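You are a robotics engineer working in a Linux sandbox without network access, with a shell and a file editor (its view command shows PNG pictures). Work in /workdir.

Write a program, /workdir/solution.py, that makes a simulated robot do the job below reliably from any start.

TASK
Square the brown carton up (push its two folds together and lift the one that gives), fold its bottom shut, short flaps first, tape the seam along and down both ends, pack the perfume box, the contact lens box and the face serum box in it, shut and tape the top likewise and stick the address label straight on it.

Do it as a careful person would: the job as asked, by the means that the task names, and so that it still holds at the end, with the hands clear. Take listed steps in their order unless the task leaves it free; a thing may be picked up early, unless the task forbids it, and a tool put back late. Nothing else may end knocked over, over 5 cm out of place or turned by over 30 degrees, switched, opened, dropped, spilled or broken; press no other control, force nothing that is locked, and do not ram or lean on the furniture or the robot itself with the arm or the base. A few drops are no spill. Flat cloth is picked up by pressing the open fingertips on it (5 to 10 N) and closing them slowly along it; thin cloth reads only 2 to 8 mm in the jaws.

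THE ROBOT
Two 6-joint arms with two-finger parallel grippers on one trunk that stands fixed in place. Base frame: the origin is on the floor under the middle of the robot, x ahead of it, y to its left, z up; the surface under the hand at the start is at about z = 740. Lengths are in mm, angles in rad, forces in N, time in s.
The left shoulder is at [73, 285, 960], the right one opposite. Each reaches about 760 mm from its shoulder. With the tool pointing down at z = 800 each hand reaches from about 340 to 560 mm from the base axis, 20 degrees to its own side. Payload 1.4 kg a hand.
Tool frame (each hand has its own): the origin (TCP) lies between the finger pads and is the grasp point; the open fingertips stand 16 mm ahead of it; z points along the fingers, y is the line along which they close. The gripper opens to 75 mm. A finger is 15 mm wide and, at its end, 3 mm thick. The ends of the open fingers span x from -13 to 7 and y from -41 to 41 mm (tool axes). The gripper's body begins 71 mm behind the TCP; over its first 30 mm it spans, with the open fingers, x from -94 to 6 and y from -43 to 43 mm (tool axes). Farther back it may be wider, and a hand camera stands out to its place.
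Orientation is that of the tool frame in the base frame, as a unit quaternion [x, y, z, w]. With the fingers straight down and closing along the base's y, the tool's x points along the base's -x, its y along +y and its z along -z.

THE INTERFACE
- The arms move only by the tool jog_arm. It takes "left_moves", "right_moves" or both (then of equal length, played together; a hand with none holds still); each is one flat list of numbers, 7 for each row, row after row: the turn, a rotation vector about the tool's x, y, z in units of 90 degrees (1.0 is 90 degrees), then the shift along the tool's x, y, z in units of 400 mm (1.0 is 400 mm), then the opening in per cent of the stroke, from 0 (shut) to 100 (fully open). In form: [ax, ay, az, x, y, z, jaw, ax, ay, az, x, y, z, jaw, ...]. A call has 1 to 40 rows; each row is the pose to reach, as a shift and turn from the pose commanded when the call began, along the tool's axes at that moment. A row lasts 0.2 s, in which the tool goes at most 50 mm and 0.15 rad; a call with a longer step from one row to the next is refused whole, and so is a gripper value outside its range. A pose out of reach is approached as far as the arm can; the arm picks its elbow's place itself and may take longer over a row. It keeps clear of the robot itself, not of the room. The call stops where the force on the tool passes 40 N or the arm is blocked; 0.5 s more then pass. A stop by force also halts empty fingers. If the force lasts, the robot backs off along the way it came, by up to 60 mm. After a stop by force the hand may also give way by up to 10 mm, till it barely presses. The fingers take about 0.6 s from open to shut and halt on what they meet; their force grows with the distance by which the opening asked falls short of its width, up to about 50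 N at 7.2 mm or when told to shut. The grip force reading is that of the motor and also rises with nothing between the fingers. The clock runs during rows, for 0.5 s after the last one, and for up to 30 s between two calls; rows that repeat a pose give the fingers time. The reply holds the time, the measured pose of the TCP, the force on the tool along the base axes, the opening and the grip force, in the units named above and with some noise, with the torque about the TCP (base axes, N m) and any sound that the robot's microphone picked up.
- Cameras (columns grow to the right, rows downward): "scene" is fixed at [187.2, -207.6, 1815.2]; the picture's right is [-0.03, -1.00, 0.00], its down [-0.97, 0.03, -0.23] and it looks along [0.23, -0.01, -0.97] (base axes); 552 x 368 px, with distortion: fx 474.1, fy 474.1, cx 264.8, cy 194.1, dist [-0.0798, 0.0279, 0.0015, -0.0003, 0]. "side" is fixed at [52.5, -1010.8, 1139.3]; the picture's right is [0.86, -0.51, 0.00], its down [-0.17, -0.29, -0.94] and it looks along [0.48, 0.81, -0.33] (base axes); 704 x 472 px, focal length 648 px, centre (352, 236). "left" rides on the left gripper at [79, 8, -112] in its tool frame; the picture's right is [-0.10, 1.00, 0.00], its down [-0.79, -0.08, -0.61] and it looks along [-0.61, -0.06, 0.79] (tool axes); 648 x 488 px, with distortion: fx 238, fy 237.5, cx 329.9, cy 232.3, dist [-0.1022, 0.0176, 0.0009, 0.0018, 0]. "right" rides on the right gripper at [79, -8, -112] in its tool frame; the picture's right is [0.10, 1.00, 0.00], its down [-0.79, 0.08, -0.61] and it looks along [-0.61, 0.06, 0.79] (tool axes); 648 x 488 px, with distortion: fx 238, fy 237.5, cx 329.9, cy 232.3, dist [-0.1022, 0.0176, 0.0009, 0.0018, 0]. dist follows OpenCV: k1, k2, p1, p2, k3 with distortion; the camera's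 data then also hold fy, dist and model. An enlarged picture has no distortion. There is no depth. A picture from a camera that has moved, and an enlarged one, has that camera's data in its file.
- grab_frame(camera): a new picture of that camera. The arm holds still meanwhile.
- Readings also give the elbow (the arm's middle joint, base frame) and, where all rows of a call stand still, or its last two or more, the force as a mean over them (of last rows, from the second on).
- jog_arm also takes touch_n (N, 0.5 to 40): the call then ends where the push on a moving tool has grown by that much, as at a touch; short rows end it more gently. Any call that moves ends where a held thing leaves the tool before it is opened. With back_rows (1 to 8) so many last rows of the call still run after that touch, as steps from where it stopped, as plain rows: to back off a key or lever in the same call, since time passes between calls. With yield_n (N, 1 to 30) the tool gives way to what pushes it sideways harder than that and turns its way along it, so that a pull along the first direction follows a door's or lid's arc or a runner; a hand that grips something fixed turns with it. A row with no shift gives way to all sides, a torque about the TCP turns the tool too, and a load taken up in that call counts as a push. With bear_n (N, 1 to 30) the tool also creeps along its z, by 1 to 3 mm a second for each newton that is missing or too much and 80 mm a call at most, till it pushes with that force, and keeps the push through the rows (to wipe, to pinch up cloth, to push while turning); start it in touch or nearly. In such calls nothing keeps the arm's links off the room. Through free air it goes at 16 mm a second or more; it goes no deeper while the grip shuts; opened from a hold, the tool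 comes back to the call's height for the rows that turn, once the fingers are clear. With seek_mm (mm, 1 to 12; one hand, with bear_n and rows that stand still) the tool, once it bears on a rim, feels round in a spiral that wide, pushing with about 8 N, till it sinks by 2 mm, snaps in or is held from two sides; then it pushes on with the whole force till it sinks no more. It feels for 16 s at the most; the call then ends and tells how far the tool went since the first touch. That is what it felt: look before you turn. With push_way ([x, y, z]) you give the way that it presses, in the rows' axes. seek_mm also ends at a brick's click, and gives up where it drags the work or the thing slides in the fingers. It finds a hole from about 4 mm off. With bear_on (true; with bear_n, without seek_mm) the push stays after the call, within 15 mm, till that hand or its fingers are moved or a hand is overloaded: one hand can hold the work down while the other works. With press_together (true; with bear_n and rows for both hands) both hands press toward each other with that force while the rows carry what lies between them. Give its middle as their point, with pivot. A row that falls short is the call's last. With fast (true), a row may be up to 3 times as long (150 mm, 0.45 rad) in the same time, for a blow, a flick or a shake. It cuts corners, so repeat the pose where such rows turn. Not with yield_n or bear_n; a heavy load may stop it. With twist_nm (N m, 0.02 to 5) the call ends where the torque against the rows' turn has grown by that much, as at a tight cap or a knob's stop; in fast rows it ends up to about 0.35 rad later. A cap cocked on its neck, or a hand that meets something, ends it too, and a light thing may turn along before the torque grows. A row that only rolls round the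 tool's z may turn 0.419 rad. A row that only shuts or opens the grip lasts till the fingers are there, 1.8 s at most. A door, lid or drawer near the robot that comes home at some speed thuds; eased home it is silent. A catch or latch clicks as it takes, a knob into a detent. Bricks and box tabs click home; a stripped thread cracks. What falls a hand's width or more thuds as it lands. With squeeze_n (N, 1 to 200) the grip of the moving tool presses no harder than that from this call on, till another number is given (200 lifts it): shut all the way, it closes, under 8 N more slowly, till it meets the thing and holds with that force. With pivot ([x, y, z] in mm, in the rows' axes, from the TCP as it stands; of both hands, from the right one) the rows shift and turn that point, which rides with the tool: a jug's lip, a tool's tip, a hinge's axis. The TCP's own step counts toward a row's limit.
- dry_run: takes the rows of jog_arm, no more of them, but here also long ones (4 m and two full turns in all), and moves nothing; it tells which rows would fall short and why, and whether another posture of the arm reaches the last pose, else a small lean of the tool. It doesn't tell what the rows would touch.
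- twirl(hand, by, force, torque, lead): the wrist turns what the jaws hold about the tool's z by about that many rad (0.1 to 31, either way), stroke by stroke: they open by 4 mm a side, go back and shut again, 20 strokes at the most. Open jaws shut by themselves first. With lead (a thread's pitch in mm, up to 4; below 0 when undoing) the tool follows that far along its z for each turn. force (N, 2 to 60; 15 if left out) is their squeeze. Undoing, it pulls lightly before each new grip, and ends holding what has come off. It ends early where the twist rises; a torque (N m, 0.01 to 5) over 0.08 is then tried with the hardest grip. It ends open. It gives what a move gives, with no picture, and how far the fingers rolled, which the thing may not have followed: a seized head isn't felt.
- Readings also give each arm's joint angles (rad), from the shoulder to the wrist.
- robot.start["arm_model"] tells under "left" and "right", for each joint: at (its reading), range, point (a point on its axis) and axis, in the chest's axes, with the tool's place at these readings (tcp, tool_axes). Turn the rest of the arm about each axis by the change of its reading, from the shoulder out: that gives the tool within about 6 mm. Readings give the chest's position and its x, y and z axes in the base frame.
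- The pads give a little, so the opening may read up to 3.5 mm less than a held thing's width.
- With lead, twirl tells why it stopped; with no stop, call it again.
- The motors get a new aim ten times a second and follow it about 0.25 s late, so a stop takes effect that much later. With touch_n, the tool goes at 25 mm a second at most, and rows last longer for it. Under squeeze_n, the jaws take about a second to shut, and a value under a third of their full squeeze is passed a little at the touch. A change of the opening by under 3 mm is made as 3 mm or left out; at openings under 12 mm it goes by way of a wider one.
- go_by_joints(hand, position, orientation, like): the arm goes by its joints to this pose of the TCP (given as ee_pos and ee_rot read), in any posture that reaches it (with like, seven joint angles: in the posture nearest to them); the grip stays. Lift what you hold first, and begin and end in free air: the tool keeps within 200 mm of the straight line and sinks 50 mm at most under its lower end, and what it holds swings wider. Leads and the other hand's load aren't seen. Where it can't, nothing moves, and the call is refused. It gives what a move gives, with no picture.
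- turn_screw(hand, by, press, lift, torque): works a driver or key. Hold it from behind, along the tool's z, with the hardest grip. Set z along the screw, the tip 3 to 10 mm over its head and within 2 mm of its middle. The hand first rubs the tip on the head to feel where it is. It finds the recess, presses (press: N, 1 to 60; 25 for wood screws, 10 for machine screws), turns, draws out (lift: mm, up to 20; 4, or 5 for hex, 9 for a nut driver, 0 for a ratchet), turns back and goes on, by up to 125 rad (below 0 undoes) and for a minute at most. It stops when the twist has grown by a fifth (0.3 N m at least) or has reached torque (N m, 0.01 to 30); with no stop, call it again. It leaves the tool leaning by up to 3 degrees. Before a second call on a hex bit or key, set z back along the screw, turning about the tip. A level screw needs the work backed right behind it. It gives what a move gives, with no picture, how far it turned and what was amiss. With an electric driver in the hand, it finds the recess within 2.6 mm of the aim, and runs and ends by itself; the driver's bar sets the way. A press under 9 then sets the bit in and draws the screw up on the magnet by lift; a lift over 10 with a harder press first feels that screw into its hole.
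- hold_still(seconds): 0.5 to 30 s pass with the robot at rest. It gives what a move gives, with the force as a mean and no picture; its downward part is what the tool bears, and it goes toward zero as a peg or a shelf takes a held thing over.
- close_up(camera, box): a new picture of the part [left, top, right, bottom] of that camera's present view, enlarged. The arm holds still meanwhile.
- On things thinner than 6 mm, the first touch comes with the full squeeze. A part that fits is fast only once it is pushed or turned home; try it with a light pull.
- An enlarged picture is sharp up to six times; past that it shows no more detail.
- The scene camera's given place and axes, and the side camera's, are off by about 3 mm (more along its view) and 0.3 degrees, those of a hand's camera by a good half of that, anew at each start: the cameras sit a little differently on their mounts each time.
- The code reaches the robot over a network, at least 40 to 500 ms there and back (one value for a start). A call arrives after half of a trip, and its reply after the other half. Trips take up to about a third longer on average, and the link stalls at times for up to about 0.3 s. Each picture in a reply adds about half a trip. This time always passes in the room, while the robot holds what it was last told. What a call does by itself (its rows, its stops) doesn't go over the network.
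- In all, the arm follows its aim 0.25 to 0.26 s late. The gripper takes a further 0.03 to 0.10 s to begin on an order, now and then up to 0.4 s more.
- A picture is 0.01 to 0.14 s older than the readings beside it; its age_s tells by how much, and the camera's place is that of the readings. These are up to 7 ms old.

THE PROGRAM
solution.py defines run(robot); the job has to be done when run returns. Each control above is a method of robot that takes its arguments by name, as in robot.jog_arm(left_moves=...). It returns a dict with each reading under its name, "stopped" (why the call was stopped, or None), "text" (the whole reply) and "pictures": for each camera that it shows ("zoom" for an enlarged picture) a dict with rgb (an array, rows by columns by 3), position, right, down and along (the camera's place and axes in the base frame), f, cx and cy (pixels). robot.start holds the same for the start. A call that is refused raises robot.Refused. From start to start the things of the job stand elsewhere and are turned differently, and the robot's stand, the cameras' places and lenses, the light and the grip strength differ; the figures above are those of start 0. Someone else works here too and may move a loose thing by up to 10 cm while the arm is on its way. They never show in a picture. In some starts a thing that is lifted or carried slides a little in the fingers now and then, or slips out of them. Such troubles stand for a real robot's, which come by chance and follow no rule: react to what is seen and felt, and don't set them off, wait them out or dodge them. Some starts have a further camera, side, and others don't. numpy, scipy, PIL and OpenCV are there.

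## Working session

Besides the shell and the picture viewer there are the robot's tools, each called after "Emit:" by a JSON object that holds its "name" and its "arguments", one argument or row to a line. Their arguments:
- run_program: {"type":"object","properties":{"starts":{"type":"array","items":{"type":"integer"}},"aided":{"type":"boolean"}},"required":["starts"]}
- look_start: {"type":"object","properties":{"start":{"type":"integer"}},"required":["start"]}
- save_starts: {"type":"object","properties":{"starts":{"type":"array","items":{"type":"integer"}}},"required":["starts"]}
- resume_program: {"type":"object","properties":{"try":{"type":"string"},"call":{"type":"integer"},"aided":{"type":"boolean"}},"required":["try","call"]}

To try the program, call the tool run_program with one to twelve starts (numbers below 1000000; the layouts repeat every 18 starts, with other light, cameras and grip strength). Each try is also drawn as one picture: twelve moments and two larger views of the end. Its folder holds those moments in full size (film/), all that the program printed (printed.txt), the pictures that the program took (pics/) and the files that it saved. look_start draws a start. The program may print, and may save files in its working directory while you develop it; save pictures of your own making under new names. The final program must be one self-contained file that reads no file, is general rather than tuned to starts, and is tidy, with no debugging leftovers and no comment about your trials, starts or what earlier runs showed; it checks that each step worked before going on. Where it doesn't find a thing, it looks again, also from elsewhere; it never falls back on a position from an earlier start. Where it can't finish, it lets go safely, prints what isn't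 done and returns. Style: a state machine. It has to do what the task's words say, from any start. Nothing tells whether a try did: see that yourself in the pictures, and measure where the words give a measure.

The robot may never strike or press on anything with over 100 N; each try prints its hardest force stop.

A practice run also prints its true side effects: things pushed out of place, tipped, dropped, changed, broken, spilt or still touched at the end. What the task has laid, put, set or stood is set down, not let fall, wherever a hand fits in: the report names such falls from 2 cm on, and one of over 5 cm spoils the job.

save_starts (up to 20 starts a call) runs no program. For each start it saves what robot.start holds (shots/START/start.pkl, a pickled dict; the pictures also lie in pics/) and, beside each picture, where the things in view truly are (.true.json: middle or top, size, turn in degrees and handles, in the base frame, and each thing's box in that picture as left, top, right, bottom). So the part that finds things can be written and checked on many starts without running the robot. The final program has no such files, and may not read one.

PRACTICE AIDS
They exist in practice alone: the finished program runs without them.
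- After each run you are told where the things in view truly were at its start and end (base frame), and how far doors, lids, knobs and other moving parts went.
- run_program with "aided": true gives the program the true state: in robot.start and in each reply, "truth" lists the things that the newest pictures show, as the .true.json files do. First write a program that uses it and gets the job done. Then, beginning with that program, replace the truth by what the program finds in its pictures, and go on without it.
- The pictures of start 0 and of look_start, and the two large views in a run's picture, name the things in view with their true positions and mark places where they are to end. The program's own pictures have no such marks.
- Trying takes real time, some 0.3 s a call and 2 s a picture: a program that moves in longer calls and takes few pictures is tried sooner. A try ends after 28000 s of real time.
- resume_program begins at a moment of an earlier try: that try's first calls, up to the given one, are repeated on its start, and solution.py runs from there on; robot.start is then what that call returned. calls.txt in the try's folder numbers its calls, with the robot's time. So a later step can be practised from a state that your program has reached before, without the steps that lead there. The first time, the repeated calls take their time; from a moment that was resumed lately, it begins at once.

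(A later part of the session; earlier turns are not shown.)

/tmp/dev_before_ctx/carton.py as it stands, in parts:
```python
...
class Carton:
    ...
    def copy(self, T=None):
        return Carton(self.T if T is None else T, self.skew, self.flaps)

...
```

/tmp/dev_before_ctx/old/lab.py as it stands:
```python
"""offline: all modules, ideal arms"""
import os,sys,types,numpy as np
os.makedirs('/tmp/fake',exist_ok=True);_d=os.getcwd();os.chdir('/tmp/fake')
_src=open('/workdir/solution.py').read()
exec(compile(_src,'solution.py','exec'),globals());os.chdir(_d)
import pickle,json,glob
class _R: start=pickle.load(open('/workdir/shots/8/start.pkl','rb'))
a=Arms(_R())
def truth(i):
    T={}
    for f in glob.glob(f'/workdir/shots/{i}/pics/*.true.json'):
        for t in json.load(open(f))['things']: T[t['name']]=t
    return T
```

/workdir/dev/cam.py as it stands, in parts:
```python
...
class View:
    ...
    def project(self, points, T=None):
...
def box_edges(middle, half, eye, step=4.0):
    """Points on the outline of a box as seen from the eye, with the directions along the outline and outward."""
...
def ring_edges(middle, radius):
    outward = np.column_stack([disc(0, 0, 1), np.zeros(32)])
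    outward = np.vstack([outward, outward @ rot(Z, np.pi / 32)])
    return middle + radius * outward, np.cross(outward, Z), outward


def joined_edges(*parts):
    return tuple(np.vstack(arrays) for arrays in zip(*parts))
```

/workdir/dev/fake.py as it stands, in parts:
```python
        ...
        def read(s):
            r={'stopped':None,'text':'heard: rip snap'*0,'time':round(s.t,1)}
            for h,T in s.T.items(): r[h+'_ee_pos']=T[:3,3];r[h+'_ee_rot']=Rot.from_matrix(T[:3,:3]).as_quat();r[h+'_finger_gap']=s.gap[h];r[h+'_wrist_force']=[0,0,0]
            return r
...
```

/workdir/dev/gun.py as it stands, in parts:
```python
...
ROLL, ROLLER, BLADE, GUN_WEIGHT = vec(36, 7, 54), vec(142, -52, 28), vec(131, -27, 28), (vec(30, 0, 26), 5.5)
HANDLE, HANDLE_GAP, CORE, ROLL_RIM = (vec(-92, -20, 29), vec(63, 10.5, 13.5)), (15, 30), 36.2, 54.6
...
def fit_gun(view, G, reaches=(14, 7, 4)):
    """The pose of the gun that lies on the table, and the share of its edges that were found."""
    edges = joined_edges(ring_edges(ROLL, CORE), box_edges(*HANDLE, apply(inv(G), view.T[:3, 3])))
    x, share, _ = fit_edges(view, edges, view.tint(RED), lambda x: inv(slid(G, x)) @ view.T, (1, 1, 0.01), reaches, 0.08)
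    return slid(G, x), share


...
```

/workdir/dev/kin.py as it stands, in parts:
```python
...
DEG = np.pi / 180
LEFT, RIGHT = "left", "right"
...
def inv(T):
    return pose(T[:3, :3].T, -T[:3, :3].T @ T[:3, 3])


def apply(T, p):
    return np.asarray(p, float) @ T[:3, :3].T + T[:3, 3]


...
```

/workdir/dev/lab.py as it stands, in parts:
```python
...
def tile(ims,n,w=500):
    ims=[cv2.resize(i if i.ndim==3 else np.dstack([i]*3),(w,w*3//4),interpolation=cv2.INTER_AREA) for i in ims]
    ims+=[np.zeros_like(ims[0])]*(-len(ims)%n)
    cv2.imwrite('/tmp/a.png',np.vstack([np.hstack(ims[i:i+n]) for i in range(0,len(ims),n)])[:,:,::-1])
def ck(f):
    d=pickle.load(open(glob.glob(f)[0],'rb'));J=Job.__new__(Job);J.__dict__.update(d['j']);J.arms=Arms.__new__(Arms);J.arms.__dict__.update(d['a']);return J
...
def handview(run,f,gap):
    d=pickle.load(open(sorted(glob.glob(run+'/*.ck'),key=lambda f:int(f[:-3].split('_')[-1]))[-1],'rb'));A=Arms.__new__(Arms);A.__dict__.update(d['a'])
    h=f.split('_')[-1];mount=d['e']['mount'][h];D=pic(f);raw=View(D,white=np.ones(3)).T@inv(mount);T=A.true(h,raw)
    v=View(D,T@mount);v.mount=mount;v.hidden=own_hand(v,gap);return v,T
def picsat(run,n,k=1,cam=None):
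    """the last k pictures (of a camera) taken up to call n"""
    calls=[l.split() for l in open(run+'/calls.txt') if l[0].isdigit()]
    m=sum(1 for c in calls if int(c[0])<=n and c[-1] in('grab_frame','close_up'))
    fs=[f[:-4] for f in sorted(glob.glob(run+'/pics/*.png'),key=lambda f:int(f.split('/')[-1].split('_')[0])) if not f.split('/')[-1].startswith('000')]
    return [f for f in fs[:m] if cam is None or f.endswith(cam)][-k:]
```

```bash
cd /workdir; cat dev/gun.py; sed -n 1,200p dev/cam.py | sed -n 1,110p
```

```text
# ---------------------------------------------------------------- the tape gun

# The gun's frame: origin on the table under its middle as it lies on its side, x toward its nose, z along the roll's axis.
ROLL, ROLLER, BLADE, GUN_WEIGHT = vec(36, 7, 54), vec(142, -52, 28), vec(131, -27, 28), (vec(30, 0, 26), 5.5)
HANDLE, HANDLE_GAP, CORE, ROLL_RIM = (vec(-92, -20, 29), vec(63, 10.5, 13.5)), (15, 30), 36.2, 54.6
GUN_BALLS = np.array([(36 + 30 * np.cos(a), 7 + 30 * np.sin(a), z, 24) for a in np.arange(8) * np.pi / 4 for z in (20, 38)]
                     + [(x, -20, 29, 15) for x in (-140, -115, -90, -65, -40)] + [(100, -22, z, 14) for z in (12, 42)], float)
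TAPING_GRIP = pose(frame(vec(np.sin(17 * DEG), 0, -np.cos(17 * DEG)), X), (-52, -20, 24))
# Grips for moving it, as (way the camera faces, lean, place along the handle), and ways in which it may slide between the pads.
SHOVING_GRIPS = ((-1, 25, -58), (1, 17, -52), (-1, 35, -58), (-1, 15, -66), (1, 5, -60), (-1, 45, -58), (1, 28, -52), (-1, 53, -58),
                 (1, -10, -100), (1, -28, -100), (-1, -10, -125), (-1, -28, -125))
SLIDES = (0, 0), (0, 14), (0, 28), (-16, 0), (16, 0), (0, -14)


def guess_gun(view):
    red, amber = view.mask(RED), view.mask(AMBER)
    parts = [(red, disc(36, 7, 34), 0.4), (red, oblong(-145, -40, -28, -12), 0.4), (amber, disc(36, 7, 54), 0.4)]
    G, value = Plan(view, TABLE + 45, 3.0, (200, -900), (850, -150)).match(parts, np.arange(-180, 180, 5) * DEG)
    return G if value > 0.6 else None


def fit_gun(view, G, reaches=(14, 7, 4)):
    """The pose of the gun that lies on the table, and the share of its edges that were found."""
    edges = joined_edges(ring_edges(ROLL, CORE), box_edges(*HANDLE, apply(inv(G), view.T[:3, 3])))
    x, share, _ = fit_edges(view, edges, view.tint(RED), lambda x: inv(slid(G, x)) @ view.T, (1, 1, 0.01), reaches, 0.08)
    return slid(G, x), share


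def fit_grip(view, grip, lifted):
    """The tool's pose in the frame of the gun that it holds, and the share of the roll's edges that were found.

    On the table the gun lies level; once lifted it may turn and slide between the pads.
    """
    free = (np.eye(6) * vec(0, 0.01, 0, 1, 1, 1))[[1, 3, 4, 5] if lifted else [3, 4, 5]]
    core = ring_edges(ROLL, CORE)
    for edges, reaches in ((core, (30, 16, 8)), (joined_edges(core, ring_edges(ROLL, ROLL_RIM)), (8, 4, 3))):
        x, share, _ = fit_edges(view, edges, view.tint(RED), lambda x: nudged(grip, x @ free) @ view.mount,
                                np.ones(len(free)), reaches, 0.1)
        grip = nudged(grip, x @ free)
    return grip, share


def gun_box(G):
    return G @ pose(np.eye(3), (0, 0, 29)), vec(155, 64, 29)


def holding_gun(arms, G, grip):
    """The aim at which the right hand holds the gun at G."""
    return arms.exerting(RIGHT, G @ grip, (apply(inv(grip), GUN_WEIGHT[0]), GUN_WEIGHT[1] * Z))


def check_grip(arms, eyes, grip):
    """How the gun sits in the hand now."""
    if not HANDLE_GAP[0] < arms.gap(RIGHT) < HANDLE_GAP[1]:
        arms.load[RIGHT] = None
        raise Trouble("the tape gun has left the hand")
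    view, top = eyes.look(RIGHT), 0.2
    for start in [shifted(grip, vec(x, 0, z)) for x, z in SLIDES]:
        seen, share = fit_grip(view, start, True)
        if share > top and apart(seen, start)[1] < 20 * DEG:
            grip, top = seen, share
        if top > 0.42:
            break
    arms.load[RIGHT] = carried(grip, GUN_BALLS)
    return grip


def grasp_gun(arms, eyes, G, grip, boxes):
    """Shuts the fingers on the handle. Returns where the gun lies and how it sits in the hand."""
    arms.grip(RIGHT, 55, squeeze_n=200)
    arms.travel(RIGHT, shifted(G @ grip, 70 * Z), boxes + [gun_box(G)], keep=15, guarded=False)
    for heights in ((48, 36), (24, 12, 0)):
        view = eyes.look(RIGHT)
        seen, share = fit_gun(view, G, (24, 12, 6, 3))
        G = seen if share > 0.2 else G
        there = coloured(view, RED, G @ pose(np.eye(3), HANDLE[0]), HANDLE[1]) > 0.75
        note("gun", G[:2, 3], share, coloured(view, RED, G @ pose(np.eye(3), HANDLE[0]), HANDLE[1]))
        if not there or not arms.lower(RIGHT, [shifted(G @ grip, up * Z) for up in heights], 60):
            raise Trouble("the tape gun isn't where it was")
    arms.settle({RIGHT: G @ grip})
    arms.grip(RIGHT, 0)
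    arms.rest()
    if not HANDLE_GAP[0] < arms.gap(RIGHT) < HANDLE_GAP[1]:
        raise Trouble("the fingers missed the tape gun's handle")
    return G, fit_grip(eyes.look(RIGHT), grip, False)[0]


def slid_in_hand(grip):
    far, turn = apart(grip, TAPING_GRIP)
    return far > 9 or turn > 10 * DEG


def take_gun(arms, eyes, G, boxes):
    """Lifts the gun for taping. Returns where it lay and how it sits in the hand."""
    G, grip = grasp_gun(arms, eyes, G, TAPING_GRIP, boxes)
    arms.load[RIGHT] = carried(grip, GUN_BALLS)
    for heights in ((0, 25), (90,)):
        arms.move(RIGHT, *[holding_gun(arms, shifted(G, up * Z), grip) for up in heights], speed=50)
        grip = check_grip(arms, eyes, grip)
        if slid_in_hand(grip):
            break
    note("grip", difference(TAPING_GRIP, grip) / vec(DEG, DEG, DEG, 1, 1, 1))
    return G, grip


def gun_spare(arms, G, boxes):
    """The room that the right hand has in lifting the gun from there for taping."""
    steps = [(holding_gun(arms, shifted(G, up * Z), TAPING_GRIP), boxes, []) for up in (0, 90)]
    return score(arms, RIGHT, steps, 55, None, 20, -np.inf) - 4


def shove_posture(arms, G, goal, boxes):
    """A grip on the handle with which the gun can be moved from G to the goal; at(gun, height)."""

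    def at(option, gun, up=0):
        (flip, lean, x), roll = option
        R = rot(X, roll * DEG) @ frame(vec(np.sin(lean * DEG), 0, -np.cos(lean * DEG)), flip * X)
        return shifted(gun, up * Z) @ pose(R, (x, -20, 27))

    options = [(grip, roll) for roll in (0, 12, -12, 24, -24, 34, -34) for grip in SHOVING_GRIPS]
    return choose(arms, RIGHT, at, options, lambda at: [(at(gun, up), boxes, []) for gun in (G, goal) for up in (0, 70)], 55, 8)


def shove_gun(arms, eyes, G, goal, boxes):
    """Moves the gun a short way, just clear of the table. Returns where it lay."""
    at = need(shove_posture(arms, G, goal, boxes), "move the tape gun")
    G, grip = grasp_gun(arms, eyes, G, at(np.eye(4)), boxes)
    arms.move(RIGHT, *[holding_gun(arms, shifted(blend(G, goal, s), 4 * Z), grip) for s in (0, 0.5, 1)], speed=40, spin=0.3)
    arms.move(RIGHT, goal @ grip, speed=20)
    arms.grip(RIGHT, 50)
    arms.back_off(RIGHT, Z)
    return G


def put_gun(arms, eyes, G, grip, boxes):
    """Lays the gun on its side at G."""
    arms.travel(RIGHT, holding_gun(arms, shifted(G, 45 * Z), grip), boxes, keep=15, guarded=False)
    grip = check_grip(arms, eyes, grip)
    arms.move(RIGHT, holding_gun(arms, shifted(G, 3 * Z), grip), speed=50)
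    arms.move(RIGHT, G @ grip, speed=20)
    arms.grip(RIGHT, 50)
    arms.load[RIGHT] = None
    arms.back_off(RIGHT, Z)

# ---------------------------------------------------------------- pictures

# Colours as (log red/green, log green/blue) against the table's white, and how far they may stray.
BROWN, PINK, BLUE, GREEN = (0.21, 0.31, 0.15), (0.31, -0.12, 0.17), (-0.55, -0.37, 0.3), (-0.26, 0.15, 0.15)
BROWN_BOARD = (0.26, 0.38)
RED, AMBER, TAPE = (0.95, 0.05, 0.4), (0.45, 0.9, 0.35), (0.4, 0.75, 0.28)


class View:
    """A picture with its camera."""

    def __init__(self, data, T=None, white=None):
        self.rgb = np.ascontiguousarray(data["rgb"])
        self.f = vec(data["f"], data.get("fy", data["f"]))
        self.c = vec(data["cx"], data["cy"]) - 0.5
        self.dist = np.zeros(5) if data.get("dist") is None else np.array(data["dist"], float)
        self.T = pose(frame(data["along"], np.array(data["right"])), data["position"]) if T is None else T
        self.size = self.rgb.shape[1::-1]
        self.white = self.table_white() if white is None else white
        self.level = cv2.GaussianBlur(self.rgb.astype(np.float32), (0, 0), 0.8) / self.white.astype(np.float32)
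        logs = np.log(self.level + 0.02)
        self.chroma = logs[..., :2] - logs[..., 1:]
        self.grey = self.level.mean(2)
        self.hidden = self.mount = None

    def table_white(self):
        """The colour of the table top: the commonest bright, nearly grey one."""
        px = self.project(grid(vec(200, -750, TABLE), 8 * X, 8 * Y, 70, 150).reshape(-1, 3))
        px = px[self.inside(px)].round().astype(int)
        rgb = cv2.blur(self.rgb, (3, 3)).astype(float) + 1
        c = rgb[px[:, 1], px[:, 0]] if len(px) > 500 else rgb[::4, ::4].reshape(-1, 3)
        c = c[c[:, 1] > 0.7 * np.percentile(c[:, 1], 90)]
        chroma = np.log(c[:, :2] / c[:, 1:])
        grey = (np.abs(chroma - (0.02, 0.1)) < (0.13, 0.19)).all(1)
        return np.median(c[grey] if grey.sum() > 30 else c, 0)

    def mask(self, colour, darkest=0.12):
        return (np.linalg.norm(self.chroma - np.float32(colour[:2]), axis=2) < colour[2]) & (self.grey > darkest)

    def project(self, points, T=None):
        T = self.T if T is None else T
        p = (np.asarray(points, float) - T[:3, 3]) @ T[:3, :3]
        depth = np.maximum(p[..., 2], 1.0)
        x, y = np.clip(p[..., 0] / depth, -4, 4), np.clip(p[..., 1] / depth, -4, 4)
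        k1, k2, p1, p2, k3 = self.dist
        r2 = x * x + y * y
        k = 1 + r2 * (k1 + r2 * (k2 + r2 * k3))
        u = x * k + 2 * p1 * x * y + p2 * (r2 + 2 * x * x)
        v = y * k + p1 * (r2 + 2 * y * y) + 2 * p2 * x * y
        return np.stack([u, v], -1) * self.f + self.c

    def rays(self, pixels):
        K = np.array([[self.f[0], 0, self.c[0]], [0, self.f[1], self.c[1]], [0, 0, 1]])
        px = np.asarray(pixels, float).reshape(-1, 1, 2)
        xy = cv2.undistortPointsIter(px, K, self.dist, None, None, (cv2.TERM_CRITERIA_COUNT, 30, 0))[:, 0]
        return np.column_stack([xy, np.ones(len(xy))]) @ self.T[:3, :3].T

    def on_level(self, pixels, z):
        d = self.rays(pixels)
        return self.T[:3, 3] + d * ((z - self.T[2, 3]) / d[:, 2])[:, None]

    def inside(self, px, margin=0):
        return np.all((px >= margin) & (px <= np.array(self.size) - 1 - margin), -1)

    def at(self, image, px):
        px = px.astype(np.float32)
        return cv2.remap(image, px[..., 0], px[..., 1], cv2.INTER_LINEAR)

    def sample(self, image, points):
        return self.at(image, self.project(points))

    def tint(self, colour):
        """How much of a colour each pixel has; grey and black give none."""
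        way = vec(colour[0], colour[1]) / (colour[0] ** 2 + colour[1] ** 2)
        return ((self.chroma @ way) * self.grey).astype(np.float32)


def grid(origin, du, dv, nu, nv):
    """Points of a plane as rows and columns."""
    return origin + np.arange(nu)[None, :, None] * du + np.arange(nv)[:, None, None] * dv


class Plan:
    """The table seen from above at some height, made from one picture."""

    def __init__(self, view, z, step=2.0, low=(120, -850), high=(800, 520)):
        self.view, self.step, self.origin = view, step, vec(low[0], low[1], z)
        points = grid(self.origin, step * X, step * Y, int((high[0] - low[0]) / step), int((high[1] - low[1]) / step))
        self.px = view.project(points)
        self.seen = view.inside(self.px, 1)

    def of(self, image):
        return self.view.at(image.astype(np.float32), self.px)

    def patches(self, mask, least, close=5):
        """The points of each patch of at least so many square mm, the largest first."""
        m = (self.of(mask) > 0.5).astype(np.uint8)
        m = cv2.morphologyEx(m, cv2.MORPH_OPEN, np.ones((2, 2), np.uint8), anchor=(0, 0))
        m = cv2.morphologyEx(m, cv2.MORPH_CLOSE, np.ones((close, close), np.uint8))
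        _, labels, stats, _ = cv2.connectedComponentsWithStats(m)
        order = [i for i in np.argsort(-stats[:, 4]) if i and stats[i, 4] * self.step ** 2 >= least]
        return [np.argwhere(labels == i)[:, ::-1] * self.step + self.origin[:2] for i in order]

    def match(self, parts, yaws):
        """The best place for a pattern of parts: (mask, corners in the pattern's frame, weight).

        Returns the pattern's pose on the table and the weighted shares of the parts that their masks cover.
        """
        images = [self.of(mask) for mask, _, _ in parts]
```

```bash
cd /workdir; sed -n 1,75p dev/pack.py; for s in 1008 1020 1025; do echo == $s; grep -v 'seen\|true' runs/089_start$s/log.txt | cut -c1-170 | sed -n '8,34p'; done
```

```text
# ---------------------------------------------------------------- the goods

FLOOR, OFF_MIDDLE, PACKING_PITCH = TABLE + 2 * BOARD, 30.0, 20.0
OVER_CARTON = TABLE + 225
# Grips on a box, as (pitch, distance from its middle, end toward the camera, roll).
PACKING_GRIP = [(PACKING_PITCH, OFF_MIDDLE, end, 0) for end in (1, -1)]
LEVEL_GRIP, ROLLED_GRIP = (choices((10, 20, -5, -20, 35, -35), (0, OFF_MIDDLE, -OFF_MIDDLE), (1, -1), rolls) for rolls in ((0,), (9, -9)))
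# For each box in turn: where it goes in across the carton, and where the fingers then begin to sweep it aside.
LANES, MIDDLE_LANE = ((12, -16), (-12, 20), (1, None)), 5.0


def over(axis, point, pitch, roll=0.0):
    """The tool over a point, its camera toward a level axis and its top leaning away from that by pitch."""
    return pose(rot(axis, roll * DEG + 1e-9) @ rot(np.cross(Z, axis), -pitch * DEG + 1e-9) @ frame(-Z, axis), point)


def grip_height(half):
    return max(2 * half[2] - 8, 22)


def good_posture(arms, places, half, boxes, hand=LEFT, grips=PACKING_GRIP):
    """A grip on a box that lies at each of these places in turn; at(place, height)."""

    def at(option, B, up=0):
        pitch, off, end, roll = option
        point = B[:3, 3] + (grip_height(half) - half[2] + up) * Z
        return over(end * B[:3, 0], point + off * end * B[:3, 0], pitch, roll)

    return choose(arms, hand, at, grips, lambda at: [(at(B, up), boxes, []) for B in places for up in (0, 70)], 2 * half[1] + 22, 8)


def pick(arms, eyes, hand, name, box, at, boxes):
    """Closes in on a box, keeping it in view, and lifts it. Returns it as it lay."""
    B, half = box
    arms.grip(hand, min(2 * half[1] + 24, STROKE), squeeze_n=200)
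    arms.travel(hand, at(B, 70), boxes + [box], keep=15, guarded=False)
    for heights in ((34,), (17, 8, 0), ()):
        view = eyes.look(hand)
        seen, share = fit_good(view, name, (B, half))
        note("good", name, seen[0][:2, 3] - B[:2, 3], seen[1], share, coloured(view, GOODS[name][0], *seen), coloured(view, GOODS[name][0], B, half))
        seen = seen if share > 0.35 else (B, half)
        there = apart(seen[0], B)[0] < 20 and coloured(view, GOODS[name][0], *seen) > (0.7 if heights else 0.25)
        B, half = seen if heights else (B, half)
        if not there or not arms.lower(hand, [at(B, up) for up in heights]):
            raise Trouble(f"the {name} isn't where it was")
    arms.settle({hand: at(B)}, tries=1)
    arms.grip(hand, 0, squeeze_n=8)
    note("gripped", arms.gap(hand))
    if abs(arms.gap(hand) - 2 * half[1] + 1) > 6:
        raise Trouble(f"the fingers missed the {name}")
    arms.load[hand] = carried(inv(B) @ at(B), np.array([(x, 0, 0, 23) for x in np.linspace(-1, 1, 4) * (half[0] - 18)]))
    arms.move(hand, at(B, 70), speed=70)
    return B, half


def release(arms, hand, opening):
    arms.grip(hand, opening, squeeze_n=200)
    arms.load[hand] = None


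def set_aside(arms, hand, at, B, half, boxes):
    """Sets the held box down on the table at B."""
    arms.travel(hand, at(B, 70), boxes, keep=15, guarded=False)
    arms.settle({hand: at(B, 70)}, tries=1)
    arms.lower(hand, [shifted(arms.aim(hand), -down * Z) for down in (40, 60, 70)], 50)
    release(arms, hand, 2 * half[1] + 20)
    arms.back_off(hand, Z)


def in_carton(K, across, z):
    """The left hand in the open carton, so far beyond its middle."""
    point = vec(*K.middle[:2], z) + across * K.far - (OFF_MIDDLE + 3) * K.left
    return over(-K.left, point, PACKING_PITCH, 10 + 0.38 * across)

== 1008
  . calibrated left 4 [0.9 0.5 2.  1.5] 0.07
calibrate n=23 t=40 cpu=4
  . flat [ 451.5 -284.1] 14.9 0.82
  . calibrated right 7 [2.1 1.  2.7 0.8 1.6 2.4 1.4] 0.08
calibrate n=41 t=69 cpu=6
clear_table n=52 t=69 cpu=9
  . aside contact lens box right [10  0  1  0] [385. 170.] 1.9
  . good contact lens box [-2.1  8. ] [48. 22. 13.] 0.95 1.0 0.97
  . good contact lens box [-1.2  2.3] [48. 22. 13.] 0.64 1.0 1.0
   TEXT[60] right hand out of reach, approached as far as the arm can: row 1 (row 1: the arm would meet the robot's body; short by 9.0 mm and 0.0 rad)
!! clear_table the contact lens box isn't where it was ['put_aside', 'take', 'pick'] 60
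  . TROUBLE clear_table the contact lens box isn't where it was
  . flat [ 451.5 -284.1] 14.9 0.82
clear_table n=78 t=96 cpu=12
  . aside contact lens box right [10  0  1  0] [385. 170.] 1.9
  . good contact lens box [-2.6  8.1] [48. 22. 13.] 0.96 1.0 0.97
  . good contact lens box [-0.6  2.1] [48. 22. 13.] 0.62 1.0 1.0
   TEXT[85] right hand out of reach, approached as far as the arm can: row 2 (row 2: the arm would meet the robot's body; short by 3.0 mm and 0.0 rad)
   TEXT[86] right hand out of reach, approached as far as the arm can: row 1 (row 1: the arm would meet the robot's body; short by 9.0 mm and 0.0 rad)
!! clear_table the contact lens box isn't where it was ['put_aside', 'take', 'pick'] 86
  . TROUBLE clear_table the contact lens box isn't where it was
  . flat [ 451.5 -284.1] 14.9 0.82
clear_table n=104 t=121 cpu=15
  . aside contact lens box right [10  0  1  0] [385. 170.] 1.8
  . good contact lens box [-2.4  8.3] [48. 22. 13.] 0.92 1.0 0.97
  . good contact lens box [-0.9  1.3] [48. 22. 13.] 0.61 1.0 1.0
   TEXT[112] right hand out of reach, approached as far as the arm can: row 1 (row 1: the arm would meet the robot's body; short by 10.0 mm and 0.0 rad)
== 1020
  . calibrated right 7 [2.1 1.3 1.8 1.6 2.3 2.8 3.2] 0.05
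calibrate n=41 t=76 cpu=6
clear_table n=52 t=76 cpu=8
  . aside contact lens box left [10  0  1  0] [330. 260.] 4
  . good contact lens box [4.1 1.4] [48. 22. 13.] 0.85 1.0 0.9
  . good contact lens box [ 0.1 -0.1] [48. 22. 13.] 0.78 1.0 1.0
  . good contact lens box [0.5 0.3] [48. 22. 13.] 0.56 1.0 1.0
  . gripped 43.5
clear_table n=75 t=125 cpu=9
  . aside perfume box left [10  0  1  0] [385. 170.] 4
  . good perfume box [3.  3.3] [44. 23. 18.] 0.88 1.0 0.98
  . good perfume box [-0.4  0.5] [44. 23. 18.] 0.8 1.0 1.0
  . good perfume box [-0.7 -1.1] [44. 23. 18.] 0.5 1.0 1.0
  . gripped 45.9
clear_table n=98 t=163 cpu=10
  . gun goal 18.0 [0. 0.] 6
  . gun [ 538.6 -569. ] 0.61 1.0
  . gun [ 543.8 -567.1] 0.53 1.0
!! clear_table the tape gun isn't where it was ['ready_gun', 'shove', 'shove_gun', 'grasp_gun'] 107
  . TROUBLE clear_table the tape gun isn't where it was
  . flat [ 500.6 -162.7] 0.36 0.91
clear_table n=124 t=188 cpu=13
  . gun goal 18.0 [0. 0.] 6
  . gun [ 540.4 -569.1] 0.61 1.0
  . gun [ 547.2 -566.4] 0.51 1.0
!! clear_table the tape gun isn't where it was ['ready_gun', 'shove', 'shove_gun', 'grasp_gun'] 133
  . TROUBLE clear_table the tape gun isn't where it was
== 1025
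  . calibrated left 5 [1.3 0.7 0.8 2.  1.5] 0.05
calibrate n=25 t=46 cpu=4
  . flat [ 448.4 -272.2] 34.6 0.83
  . calibrated right 7 [3.  1.5 1.4 0.9 0.9 1.6 1.8] 0.02
calibrate n=43 t=75 cpu=6
clear_table n=54 t=75 cpu=9
  . aside face serum box left [10  0  1  0] [330. 215.] 3.6
  . good face serum box [ 3.1 -0.5] [46. 17. 17.] 0.74 1.0 1.0
  . good face serum box [ 1.2 -0.1] [46. 17. 17.] 0.99 1.0 1.0
  . good face serum box [-0.2 -0.9] [46. 17. 17.] 0.71 1.0 1.0
  . gripped 33.7
clear_table n=77 t=119 cpu=10
  . aside perfume box left [10  0  1  0] [440. 170.] 3.5
  . good perfume box [3.2 5.9] [44. 23. 18.] 1.0 1.0 0.9
  . good perfume box [-0.1 -0.1] [44. 23. 18.] 0.99 1.0 1.0
  . good perfume box [ 1.1 -1.1] [44. 23. 18.] 0.7 1.0 1.0
  . gripped 46.1
clear_table n=100 t=157 cpu=11
  . gun goal 0.0 [-50.   0.] 3.6
  . gun [ 491.4 -684.7] 0.53 1.0
  . gun [ 506.1 -681.2] 0.22 1.0
!! clear_table the right hand can't reach that far ['ready_gun', 'shove', 'shove_gun', 'move', 'follow', 'play'] 115
  . TROUBLE clear_table the right hand can't reach that far
  . flat [ 448.4 -272.2] 34.6 0.83
clear_table n=132 t=185 cpu=14
  . gun goal 0.0 [-50.   0.] 0.99
  . gun [ 504.3 -683.1] 0.53 1.0
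```

```bash
cd /workdir; for s in 1020 1025; do echo == $s; grep -v 'seen\|true\|TROUBLE\|flat\|roller' runs/089_start$s/log.txt | cut -c1-130 | sed -n '20,200p' | awk '{printf "%s | ", $0} /^!!/{print ""}' | sed 's/  */ /g' | cut -c1-420 | head -24; done; sed -n 100,108p runs/089_start1020/calls.txt | cut -c1-200; cat dev/kin.py | sed -n 60,131p
```

```text
== 1020
 . gun [ 538.6 -569. ] 0.61 1.0 | . gun [ 543.8 -567.1] 0.53 1.0 | !! clear_table the tape gun isn't where it was ['ready_gun', 'shove', 'shove_gun', 'grasp_gun'] 107 | 
clear_table n=124 t=188 cpu=13 | . gun goal 18.0 [0. 0.] 6 | . gun [ 540.4 -569.1] 0.61 1.0 | . gun [ 547.2 -566.4] 0.51 1.0 | !! clear_table the tape gun isn't where it was ['ready_gun', 'shove', 'shove_gun', 'grasp_gun'] 133 | 
clear_table n=150 t=220 cpu=16 | . gun goal 18.0 [0. 0.] 6 | . gun [ 545.4 -568.4] 0.63 1.0 | . gun [ 551.2 -565.5] 0.53 1.0 | !! clear_table the tape gun isn't where it was ['ready_gun', 'shove', 'shove_gun', 'grasp_gun'] 159 | 
clear_table n=174 t=250 cpu=19 | . gun goal 18.0 [0. 0.] 6 | . gun [ 549.8 -567.9] 0.61 1.0 | . gun [ 555.8 -565.1] 0.53 1.0 | !! clear_table the tape gun isn't where it was ['ready_gun', 'shove', 'shove_gun', 'grasp_gun'] 183 | 
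clear_table n=198 t=280 cpu=21 | . gun goal 18.0 [0. 0.] 5.9 | . gun [ 554.4 -567.3] 0.61 1.0 | . gun [ 560.8 -564.7] 0.51 1.0 | !! clear_table the tape gun isn't where it was ['ready_gun', 'shove', 'shove_gun', 'grasp_gun'] 207 | 
clear_table n=222 t=310 cpu=24 | . gun goal 18.0 [0. 0.] 4.4 | . gun [ 558.8 -566.6] 0.61 1.0 | . gun [ 564.9 -564. ] 0.51 1.0 | !! clear_table the tape gun isn't where it was ['ready_gun', 'shove', 'shove_gun', 'grasp_gun'] 231 | 
clear_table n=246 t=340 cpu=27 | . gun goal 18.0 [0. 0.] 3.0 | . gun [ 567.8 -564.4] 0.57 1.0 | . gun [ 580.2 -561. ] 0.35 1.0 | . gun goal 0.0 [-25. 0.] 6 | . gun [ 569. -571.1] 0.53 1.0 | !! clear_table the tape gun isn't where it was ['ready_gun', 'shove', 'shove_gun', 'grasp_gun'] 273 | 
clear_table n=288 t=404 cpu=31 | . gun goal 0.0 [-25. 0.] 6 | . gun [ 568.4 -571.3] 0.5 1.0 | !! clear_table the tape gun isn't where it was ['ready_gun', 'shove', 'shove_gun', 'grasp_gun'] 293 | 
clear_table n=308 t=431 cpu=34 | . gun goal 0.0 [-25. 0.] 6 | . gun [ 572.6 -567.5] 0.51 1.0 | !! clear_table the tape gun isn't where it was ['ready_gun', 'shove', 'shove_gun', 'grasp_gun'] 313 | 
clear_table n=328 t=459 cpu=37 | . gun goal 0.0 [-25. 0.] 6 | . gun [ 543.2 -579. ] 0.79 1.0 | . gun [ 540.8 -579.7] 0.53 1.0 | lay_ready n=350 t=499 cpu=38 | . place 380 -183 L yaw 8 skew 2 [0 0 0 0] 8 | . slid [-7.3 2.8 -3.8] [-6.5 -0.3 6.8] | lay_ready n=376 t=544 cpu=41 | square n=381 t=553 cpu=42 | . touch [-116.1 -23.7 -1.6] [265. -19.4 6.4] | . pushed 9.3 19 [-114.7 -23.6 1.5] [228.8 -18.5 12.7] 21.0 | . fold 
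tape n=614 t=1054 cpu=73 | . gun [ 526.2 -589.1] 0.75 1.0 | . gun [ 525.1 -587.8] 0.47 1.0 | . grip [ 0. -0.4 0. -1.9 3.4 1.8] | .rip | .rip | .rip | .rip | .rip | .rip | .rip | . pin [1.2 1.4 2.9] [-0.4 2.2 -3.6] [ 1.6 1.1 -12.3] | .rip | .rip | .rip, rip | .rip | .rip | .rip | .snap | check_tape n=707 t=1214 cpu=77 | .thud | TEXT[708] stopped in row 16 (right hand): the held thing left the tool; the commanded pose 
check_tape n=721 t=1231 cpu=80 | . tape 0.2 1.0 1.0 | tape n=728 t=1257 cpu=81 | . gun [ 657.9 -507.8] 0.22 1.0 | !! tape the right hand can't reach that far ['ready_gun', 'shove', 'shove_gun', 'grasp_gun', 'lower', 'move', 'follow', 'play'] 73 | 
tape n=748 t=1291 cpu=86 | . gun [ 657.1 -507.3] 0.24 1.0 | !! tape the tape gun isn't where it was ['ready_gun', 'shove', 'shove_gun', 'grasp_gun'] 754 | 
tape n=767 t=1322 cpu=91 | . gun [ 655.5 -508.7] 0.24 1.0 | !! tape the tape gun isn't where it was ['ready_gun', 'shove', 'shove_gun', 'grasp_gun'] 774 | 
tape n=787 t=1353 cpu=95 | !! tape no room to move the tape gun ['ready_gun', 'shove', 'shove_gun', 'need'] 789 | 
tape n=800 t=1367 cpu=100 | !! tape I didn't manage to tape the bottom ['attempt'] 800 | 
END 1378.2 taping the bottom, packing the face serum box, packing the contact lens box, packing the perfume box, taping the top, t | 
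== 1025
clear_table n=100 t=157 cpu=11 | . gun goal 0.0 [-50. 0.] 3.6 | . gun [ 491.4 -684.7] 0.53 1.0 | . gun [ 506.1 -681.2] 0.22 1.0 | !! clear_table the right hand can't reach that far ['ready_gun', 'shove', 'shove_gun', 'move', 'follow', 'play'] 115 | 
clear_table n=132 t=185 cpu=14 | . gun goal 0.0 [-50. 0.] 0.99 | . gun [ 504.3 -683.1] 0.53 1.0 | . gun [ 521.5 -678.9] 0.23 1.0 | !! clear_table the right hand can't reach that far ['ready_gun', 'shove', 'shove_gun', 'move', 'follow', 'play'] 147 | 
clear_table n=164 t=218 cpu=17 | . gun goal 0.0 [-80. 0.] 4.3 | . gun [ 532.3 -678.6] 0.41 1.0 | !! clear_table the tape gun isn't where it was ['ready_gun', 'shove', 'shove_gun', 'grasp_gun'] 169 | 
clear_table n=184 t=241 cpu=20 | . gun goal 0.0 [-80. 0.] 4.3 | . gun [ 531. -678.2] 0.34 1.0 | !! clear_table the tape gun isn't where it was ['ready_gun', 'shove', 'shove_gun', 'grasp_gun'] 189 | 
clear_table n=204 t=265 cpu=23 | . gun goal 0.0 [-80. 0.] 4.3 | . gun [ 530.4 -679. ] 0.34 1.0 | !! clear_table the tape gun isn't where it was ['ready_gun', 'shove', 'shove_gun', 'grasp_gun'] 209 | 
clear_table n=224 t=289 cpu=26 | . gun goal 0.0 [-80. 0.] 4.3 | . gun [ 530.3 -677.8] 0.41 1.0 | !! clear_table the tape gun isn't where it was ['ready_gun', 'shove', 'shove_gun', 'grasp_gun'] 229 | 
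clear_table n=244 t=312 cpu=29 | . gun goal 0.0 [-80. 0.] 4.2 | . gun [ 529.5 -677.4] 0.39 1.0 | !! clear_table the tape gun isn't where it was ['ready_gun', 'shove', 'shove_gun', 'grasp_gun'] 249 | 
clear_table n=264 t=336 cpu=32 | . gun goal 0.0 [-80. 0.] 3.6 | . gun [ 533.3 -679.1] 0.32 1.0 | !! clear_table the tape gun isn't where it was ['ready_gun', 'shove', 'shove_gun', 'grasp_gun'] 269 | 
clear_table n=284 t=359 cpu=35 | . gun goal 0.0 [-80. 0.] 3.6 | . gun [ 532.5 -679.2] 0.38 1.0 | !! clear_table the tape gun isn't where it was ['ready_gun', 'shove', 'shove_gun', 'grasp_gun'] 289 | 
clear_table n=304 t=382 cpu=38 | . gun goal 0.0 [-80. 0.] 2.1 | . gun [ 537.3 -678. ] 0.36 1.0 | !! clear_table the tape gun isn't where it was ['ready_gun', 'shove', 'shove_gun', 'grasp_gun'] 309 | 
clear_table n=324 t=406 cpu=41 | . gun goal 0.0 [-80. 0.] 2.1 | . gun [ 535.4 -677.5] 0.34 1.0 | !! clear_table the tape gun isn't where it was ['ready_gun', 'shove', 'shove_gun', 'grasp_gun'] 329 | 
clear_table n=344 t=429 cpu=44 | . gun goal 0.0 [-80. 0.] 1.2 | . gun [ 541. -678.6] 0.36 1.0 | !! clear_table the tape gun isn't where it was ['ready_gun', 'shove', 'shove_gun', 'grasp_gun'] 349 | 
clear_table n=364 t=452 cpu=47 | . gun goal 0.0 [-80. 0.] 1.1 | . gun [ 543. -677.5] 0.36 1.0 | !! clear_table the tape gun isn't where it was ['ready_gun', 'shove', 'shove_gun', 'grasp_gun'] 369 | 
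clear_table n=384 t=475 cpu=49 | . gun goal 0.0 [-80. 0.] 1.2 | . gun [ 542.8 -677. ] 0.37 1.0 | !! clear_table the tape gun isn't where it was ['ready_gun', 'shove', 'shove_gun', 'grasp_gun'] 389 | 
clear_table n=404 t=498 cpu=52 | . gun goal 0.0 [-80. 0.] 1.1 | . gun [ 540.1 -679. ] 0.43 1.0 | !! clear_table the tape gun isn't where it was ['ready_gun', 'shove', 'shove_gun', 'grasp_gun'] 409 | 
clear_table n=424 t=521 cpu=54 | . gun goal 0.0 [-80. 0.] 1.2 | . gun [ 542.4 -678.6] 0.37 1.0 | !! clear_table the tape gun isn't where it was ['ready_gun', 'shove', 'shove_gun', 'grasp_gun'] 429 | 
clear_table n=444 t=544 cpu=56 | . gun goal 0.0 [-80. 0.] 1.1 | . gun [ 542.2 -678.2] 0.4 1.0 | !! clear_table the tape gun isn't where it was ['ready_gun', 'shove', 'shove_gun', 'grasp_gun'] 449 | 
clear_table n=464 t=567 cpu=58 | . gun goal 0.0 [-80. 0.] 1.1 | . gun [ 541.3 -678.8] 0.41 1.0 | !! clear_table the tape gun isn't where it was ['ready_gun', 'shove', 'shove_gun', 'grasp_gun'] 469 | 
clear_table n=484 t=589 cpu=61 | . gun goal 0.0 [-80. 0.] 1.1 | . gun [ 540.6 -677.8] 0.41 1.0 | !! clear_table the tape gun isn't where it was ['ready_gun', 'shove', 'shove_gun', 'grasp_gun'] 489 | 
clear_table n=504 t=611 cpu=63 | . gun goal 0.0 [-80. 0.] 1.1 | . gun [ 539.5 -678.9] 0.36 1.0 | !! clear_table the tape gun isn't where it was ['ready_gun', 'shove', 'shove_gun', 'grasp_gun'] 509 | 
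clear_table n=524 t=634 cpu=65 | . gun goal 0.0 [-80. 0.] -0.55 | . gun [ 545.2 -677.2] 0.4 1.0 | !! clear_table the tape gun isn't where it was ['ready_gun', 'shove', 'shove_gun', 'grasp_gun'] 529 | 
clear_table n=544 t=656 cpu=67 | . gun goal 0.0 [-80. 0.] -0.53 | . gun [ 547.7 -677.7] 0.32 1.0 | !! clear_table the tape gun isn't where it was ['ready_gun', 'shove', 'shove_gun', 'grasp_gun'] 549 | 
END 679.1 taping the bottom, packing the face serum box, packing the contact lens box, packing the perfume box, taping the top, th | 
100 169.9 s jog_arm
101 170.4 s grab_frame
102 172.4 s jog_arm
103 173.6 s jog_arm
104 173.9 s grab_frame
105 175.5 s jog_arm
106 176.7 s jog_arm
107 177.9 s jog_arm
108 178.3 s close_up


def frame(z, x):
    """Axes with the given z, and x as near to the given one as can be."""
    z = unit(z)
    x = unit(x - z * np.dot(x, z))
    return np.column_stack([x, np.cross(z, x), z])


def blend(A, B, s):
    R = A[:3, :3] @ cv2.Rodrigues(rotvec(A[:3, :3].T @ B[:3, :3]) * s)[0]
    return pose(R, A[:3, 3] + s * (B[:3, 3] - A[:3, 3]))


def apart(A, B):
    """Distance and angle between two poses."""
    c = (np.trace(A[:3, :3].T @ B[:3, :3]) - 1) / 2
    return np.linalg.norm(A[:3, 3] - B[:3, 3]), np.arccos(np.clip(c, -1, 1))


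# ---------------------------------------------------------------- arm model

SIDE = {LEFT: 1.0, RIGHT: -1.0}
MOUNT = {LEFT: vec(60, 300, 960), RIGHT: vec(60, -300, 960)}
SHOULDER, UPPER, FORE, WRIST, HAND, OFFSET, BEND = 20.0, 264.0, 252.2, 74.0, 166.3, 44.0, 0.2402
Q_LOW = vec(-2.583, -1.536, 0.035, -1.536, 0.035, -2.059)
Q_HIGH = vec(3.019, 2.059, 2.96, 1.536, 3.107, 2.059)


def chain(hand, q):
    """Tool pose, joint points and joint axes at the six joint angles q."""
    s = SIDE[hand]
    radial = vec(np.cos(q[0]), -s * np.sin(q[0]), 0)
    normal = vec(-radial[1], radial[0], 0)

    def way(a):
        return radial * np.sin(a) + Z * np.cos(a)

    p1 = MOUNT[hand] + SHOULDER * radial
    p2 = p1 + UPPER * way(q[1])
    p3 = p2 + FORE * way(q[1] + q[2] - BEND)
    pitch = q[1] + q[2] + q[3]
    p4 = p3 + WRIST * way(pitch)
    back = way(pitch + np.pi / 2)
    z = way(pitch) * np.sin(q[4]) - s * normal * np.cos(q[4])
    side = vec(z[1] * back[2] - z[2] * back[1], z[2] * back[0] - z[0] * back[2], z[0] * back[1] - z[1] * back[0])
    x = back * np.cos(q[5]) - s * side * np.sin(q[5])
    y = side * np.cos(q[5]) + s * back * np.sin(q[5])
    T = pose(np.column_stack([x, y, z]), p4 + HAND * z + OFFSET * x)
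    return T, np.array([MOUNT[hand], p1, p2, p3, p4, p4]), np.array([-s * Z, normal, normal, normal, -s * back, -s * z])


def solve(hand, T):
    """Joint angles for a tool pose (elbow up), and how far they are from their ends (rad; below 0: out of reach)."""
    s = SIDE[hand]
    x, z = T[:3, 0], T[:3, 2]
    w = T[:3, 3] - HAND * z - OFFSET * x - MOUNT[hand]
    yaw = np.arctan2(w[1], w[0])
    radial = vec(np.cos(yaw), np.sin(yaw), 0)
    normal = vec(-radial[1], radial[0], 0)
    pitch = np.arctan2(z @ radial, z[2]) % (2 * np.pi)
    r = w @ radial - SHOULDER - WRIST * np.sin(pitch)
    h = w[2] - WRIST * np.cos(pitch)
    c = (r * r + h * h - UPPER ** 2 - FORE ** 2) / (2 * UPPER * FORE)
    elbow = np.arccos(np.clip(c, -1, 1))
    q1 = np.arctan2(r, h) - np.arctan2(FORE * np.sin(elbow), UPPER + FORE * np.cos(elbow))
    q2 = elbow + BEND
    back = radial * np.cos(pitch) - Z * np.sin(pitch)
    q5 = np.arctan2(s * (T[:3, 1] @ back), x @ back)
    q = vec(-s * yaw, q1, q2, wrap(pitch - q1 - q2), np.arccos(np.clip(-s * (z @ normal), -1, 1)), q5)
    stretch = elbow - 0.3 if c < 1 else -0.3 - (c - 1)
    return q, min(np.min(q - Q_LOW), np.min(Q_HIGH - q), stretch)
```

```bash
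cd /workdir; sed -n 110,231p dev/cam.py; cat > /tmp/e.py <<'E'
exec(open('dev/lab.py').read())
ims=[]
for run,n in(('runs/089_start1020',107),('runs/089_start1025',115)):
    J=ck(run+'/clear_table_%d.ck'%(98 if '1020' in run else 100));G=J.G
    print(G[:2,3],np.arctan2(G[1,0],G[0,0])/DEG, J.arms.fix[RIGHT][:6]/DEG,J.arms.fix[RIGHT][6:])
    for f in picsat(run,n,3 if '1025' in run else 2,'right'):
        v,T=handview(run,f,55);G2,sh=fit_gun(v,G,(24,12,6,3));print(f,(inv(G)@T)[:3,3],(inv(G)@T)[:3,2],G2[:2,3],sh)
        im=v.rgb.copy()
        for M,c in((G,(0,255,0)),(G2,(0,255,255))):
            e=joined_edges(ring_edges(ROLL,CORE),box_edges(*HANDLE,apply(inv(M),v.T[:3,3])))
            for p in v.project(apply(M,e[0])): cv2.circle(im,(int(p[0]+.5),int(p[1]+.5)),1,c,-1)
        ims.append(im)
tile(ims[:4],2,648)
E
python3 /tmp/e.py
```

```text
        images = [self.of(mask) for mask, _, _ in parts]
        reach = int(max(np.abs(corners).max() for _, corners, _ in parts) * 1.42 / self.step) + 1
        top, found = -np.inf, None
        for yaw in yaws:
            R, total = rot(Z, yaw + 1e-9), 0
            for image, (_, corners, weight) in zip(images, parts):
                kernel = np.zeros((2 * reach + 1,) * 2, np.float32)
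                cv2.fillPoly(kernel, [((corners @ R[:2, :2].T / self.step + reach) * 16).astype(np.int32)], 1, shift=4)
                total = total + cv2.filter2D(image, -1, kernel * (weight / kernel.sum()), borderType=cv2.BORDER_CONSTANT)
            row, column = np.unravel_index(total.argmax(), total.shape)
            if total[row, column] > top:
                top, found = total[row, column], pose(R, (*self.origin[:2] + self.step * vec(column, row), TABLE))
        return found, top


def oblong(x0, x1, y0, y1):
    return np.array([(x0, y0), (x1, y0), (x1, y1), (x0, y1)], float)


def disc(x, y, radius):
    turn = np.linspace(0, 2 * np.pi, 32, endpoint=False)
    return np.column_stack([x + radius * np.cos(turn), y + radius * np.sin(turn)])


def rectangle(points):
    """Middle, direction of the long side, length and width of the least rectangle round some points."""
    middle, (a, b), angle = cv2.minAreaRect(points.astype(np.float32))
    return vec(*middle), angle * DEG + (np.pi / 2 if b > a else 0), max(a, b), min(a, b)


def edge_points(corners, step=5.0):
    """Points along a line of corners, with the line's direction at each."""
    points, along = [], []
    for a, b in zip(corners[:-1], corners[1:]):
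        a, b = np.array(a, float), np.array(b, float)
        n = max(1, int(np.linalg.norm(b - a) / step))
        points.append(a + ((np.arange(n) + 0.5) / n)[:, None] * (b - a))
        along.append(np.tile(unit(b - a), (n, 1)))
    return np.vstack(points), np.vstack(along)


def find_edges(view, T, image, points, along, outward, reach, least):
    """Where the image falls off most, across each edge point and within reach (pixels) of it."""
    px = view.project(points, T)
    tangent = view.project(points + along, T) - px
    tangent /= np.linalg.norm(tangent, axis=1)[:, None] + 1e-9
    normal = tangent[:, ::-1] * (1, -1)
    normal *= np.sign(((view.project(points + outward, T) - px) * normal).sum(1))[:, None]
    steps = np.arange(-reach - 1.5, reach + 1.51, 0.25)
    across = px[:, None] + steps[None, :, None] * normal[:, None]
    line = view.at(image, across)
    fall = line[:, :-12] - line[:, 12:]
    fall[~(view.inside(across[:, :-12], 1) & view.inside(across[:, 12:], 1))] = 0
    best = (fall * (1 - 0.3 * np.abs(steps[6:-6]) / reach)).argmax(1)
    found = px + normal * steps[best + 6][:, None]
    return found, normal, fall[np.arange(len(best)), best] > least


def own_hand(view, gap):
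    """The pixels of a hand's picture that its own fingers and body cover."""
    mask = np.zeros(view.size[::-1], np.uint8)
    for sign in (1, -1):
        finger = np.array([(7, -1, 18), (7, 5, 18), (-11, -1, 18), (-11, 5, 18), (7, -1, -62), (7, 30, -62),
                           (-60, -1, -40), (-60, 20, -62)], float)
        finger[:, 1] = sign * (finger[:, 1] + gap / 2)
        cv2.fillConvexPoly(mask, cv2.convexHull(view.project(finger, view.mount).astype(np.int32)), 1)
    palm = np.array([(x, y, z) for x in (8, -95) for y in (-66, 66) for z in (-56, -86)] + [(-15, 30, -200), (-15, -30, -200)])
    cv2.fillConvexPoly(mask, cv2.convexHull(view.project(palm, view.mount).astype(np.int32)), 1)
    return cv2.dilate(mask, np.ones((7, 7), np.uint8)) > 0


def nudged(T, x):
    return T @ pose(cv2.Rodrigues(np.asarray(x[:3], float))[0], x[3:6])


def fit_edges(view, edges, image, place, size, reaches, least=0.2):
    """Fits a thing's edges to a picture. place(x) gives the camera's pose in the thing's frame.

    Returns x, the share of the edge points that were found where they belong, and the fit's normal matrix.
    """
    points, along, outward = edges
    x = np.zeros(len(size))
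    for reach in reaches:
        found, normal, ok = find_edges(view, place(x), image, points, along, outward, reach, least)
        if view.hidden is not None:
            ok &= view.at(view.hidden.astype(np.uint8), found[None])[0] == 0
        if ok.sum() < 12:
            return x, 0.0, None

        def misses(y):
            return ((view.project(points[ok], place(y)) - found[ok]) * normal[ok]).sum(1)

        fit = least_squares(misses, x, loss="cauchy", f_scale=max(0.5, reach / 6), x_scale=size, max_nfev=15)
        x = fit.x
    return x, (np.abs(fit.fun) < 1.2).sum() / len(points), fit.jac.T @ fit.jac


def slid(C, x):
    """C moved over the table by x, y and turned about its own origin."""
    return pose(rot(Z, x[2]) @ C[:3, :3], C[:3, 3] + vec(x[0], x[1], 0))


def box_edges(middle, half, eye, step=4.0):
    """Points on the outline of a box as seen from the eye, with the directions along the outline and outward."""
    parts = []
    for axis, a, b in product(range(3), (-1, 1), (-1, 1)):
        along, u, v = np.roll(np.eye(3), -axis, 0) * vec(1, a, b)[:, None]
        shown = [(eye - middle) @ face > half @ np.abs(face) for face in (u, v)]
        if shown[0] != shown[1]:
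            points, ways = edge_points([middle + half * (u + v + end * along) for end in (-1, 1)], step)
            parts.append((points, ways, np.tile(v if shown[0] else u, (len(points), 1))))
    return joined_edges(*parts)


def ring_edges(middle, radius):
    outward = np.column_stack([disc(0, 0, 1), np.zeros(32)])
    outward = np.vstack([outward, outward @ rot(Z, np.pi / 32)])
    return middle + radius * outward, np.cross(outward, Z), outward


def joined_edges(*parts):
    return tuple(np.vstack(arrays) for arrays in zip(*parts))
[ 526.9 -574.2] 10.141020342871576 [-0.3 -0.8  2.2  0.4 -0.1  1.1] [10.9  5.3  6.2]
runs/089_start1020/pics/121_right [-57.1 -21.1  99. ] [ 0.4 -0.  -0.9] [ 538.6 -569. ] 0.6148648648648649
runs/089_start1020/pics/125_right [-46.5 -17.2  65.4] [ 0.4  0.  -0.9] [ 543.7 -567.1] 0.5202702702702703
[ 476.7 -692.7] 11.781541153495533 [-0.8 -0.6  0.2  0.7  0.1 -3.4] [ 2.9 10.8  0.5]
runs/089_start1025/pics/122_right [-58.1 -20.4  97.9] [ 0.7 -0.  -0.7] [ 491.4 -684.7] 0.527027027027027
runs/089_start1025/pics/126_right [-41.6 -15.   64.4] [ 0.7  0.  -0.7] [ 543.5 -679.3] 0.1891891891891892
runs/089_start1025/pics/136_right [-26.  -18.5  28.4] [ 0.7 -0.  -0.7] [6743.5  389.5] 0.006756756756756757
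```

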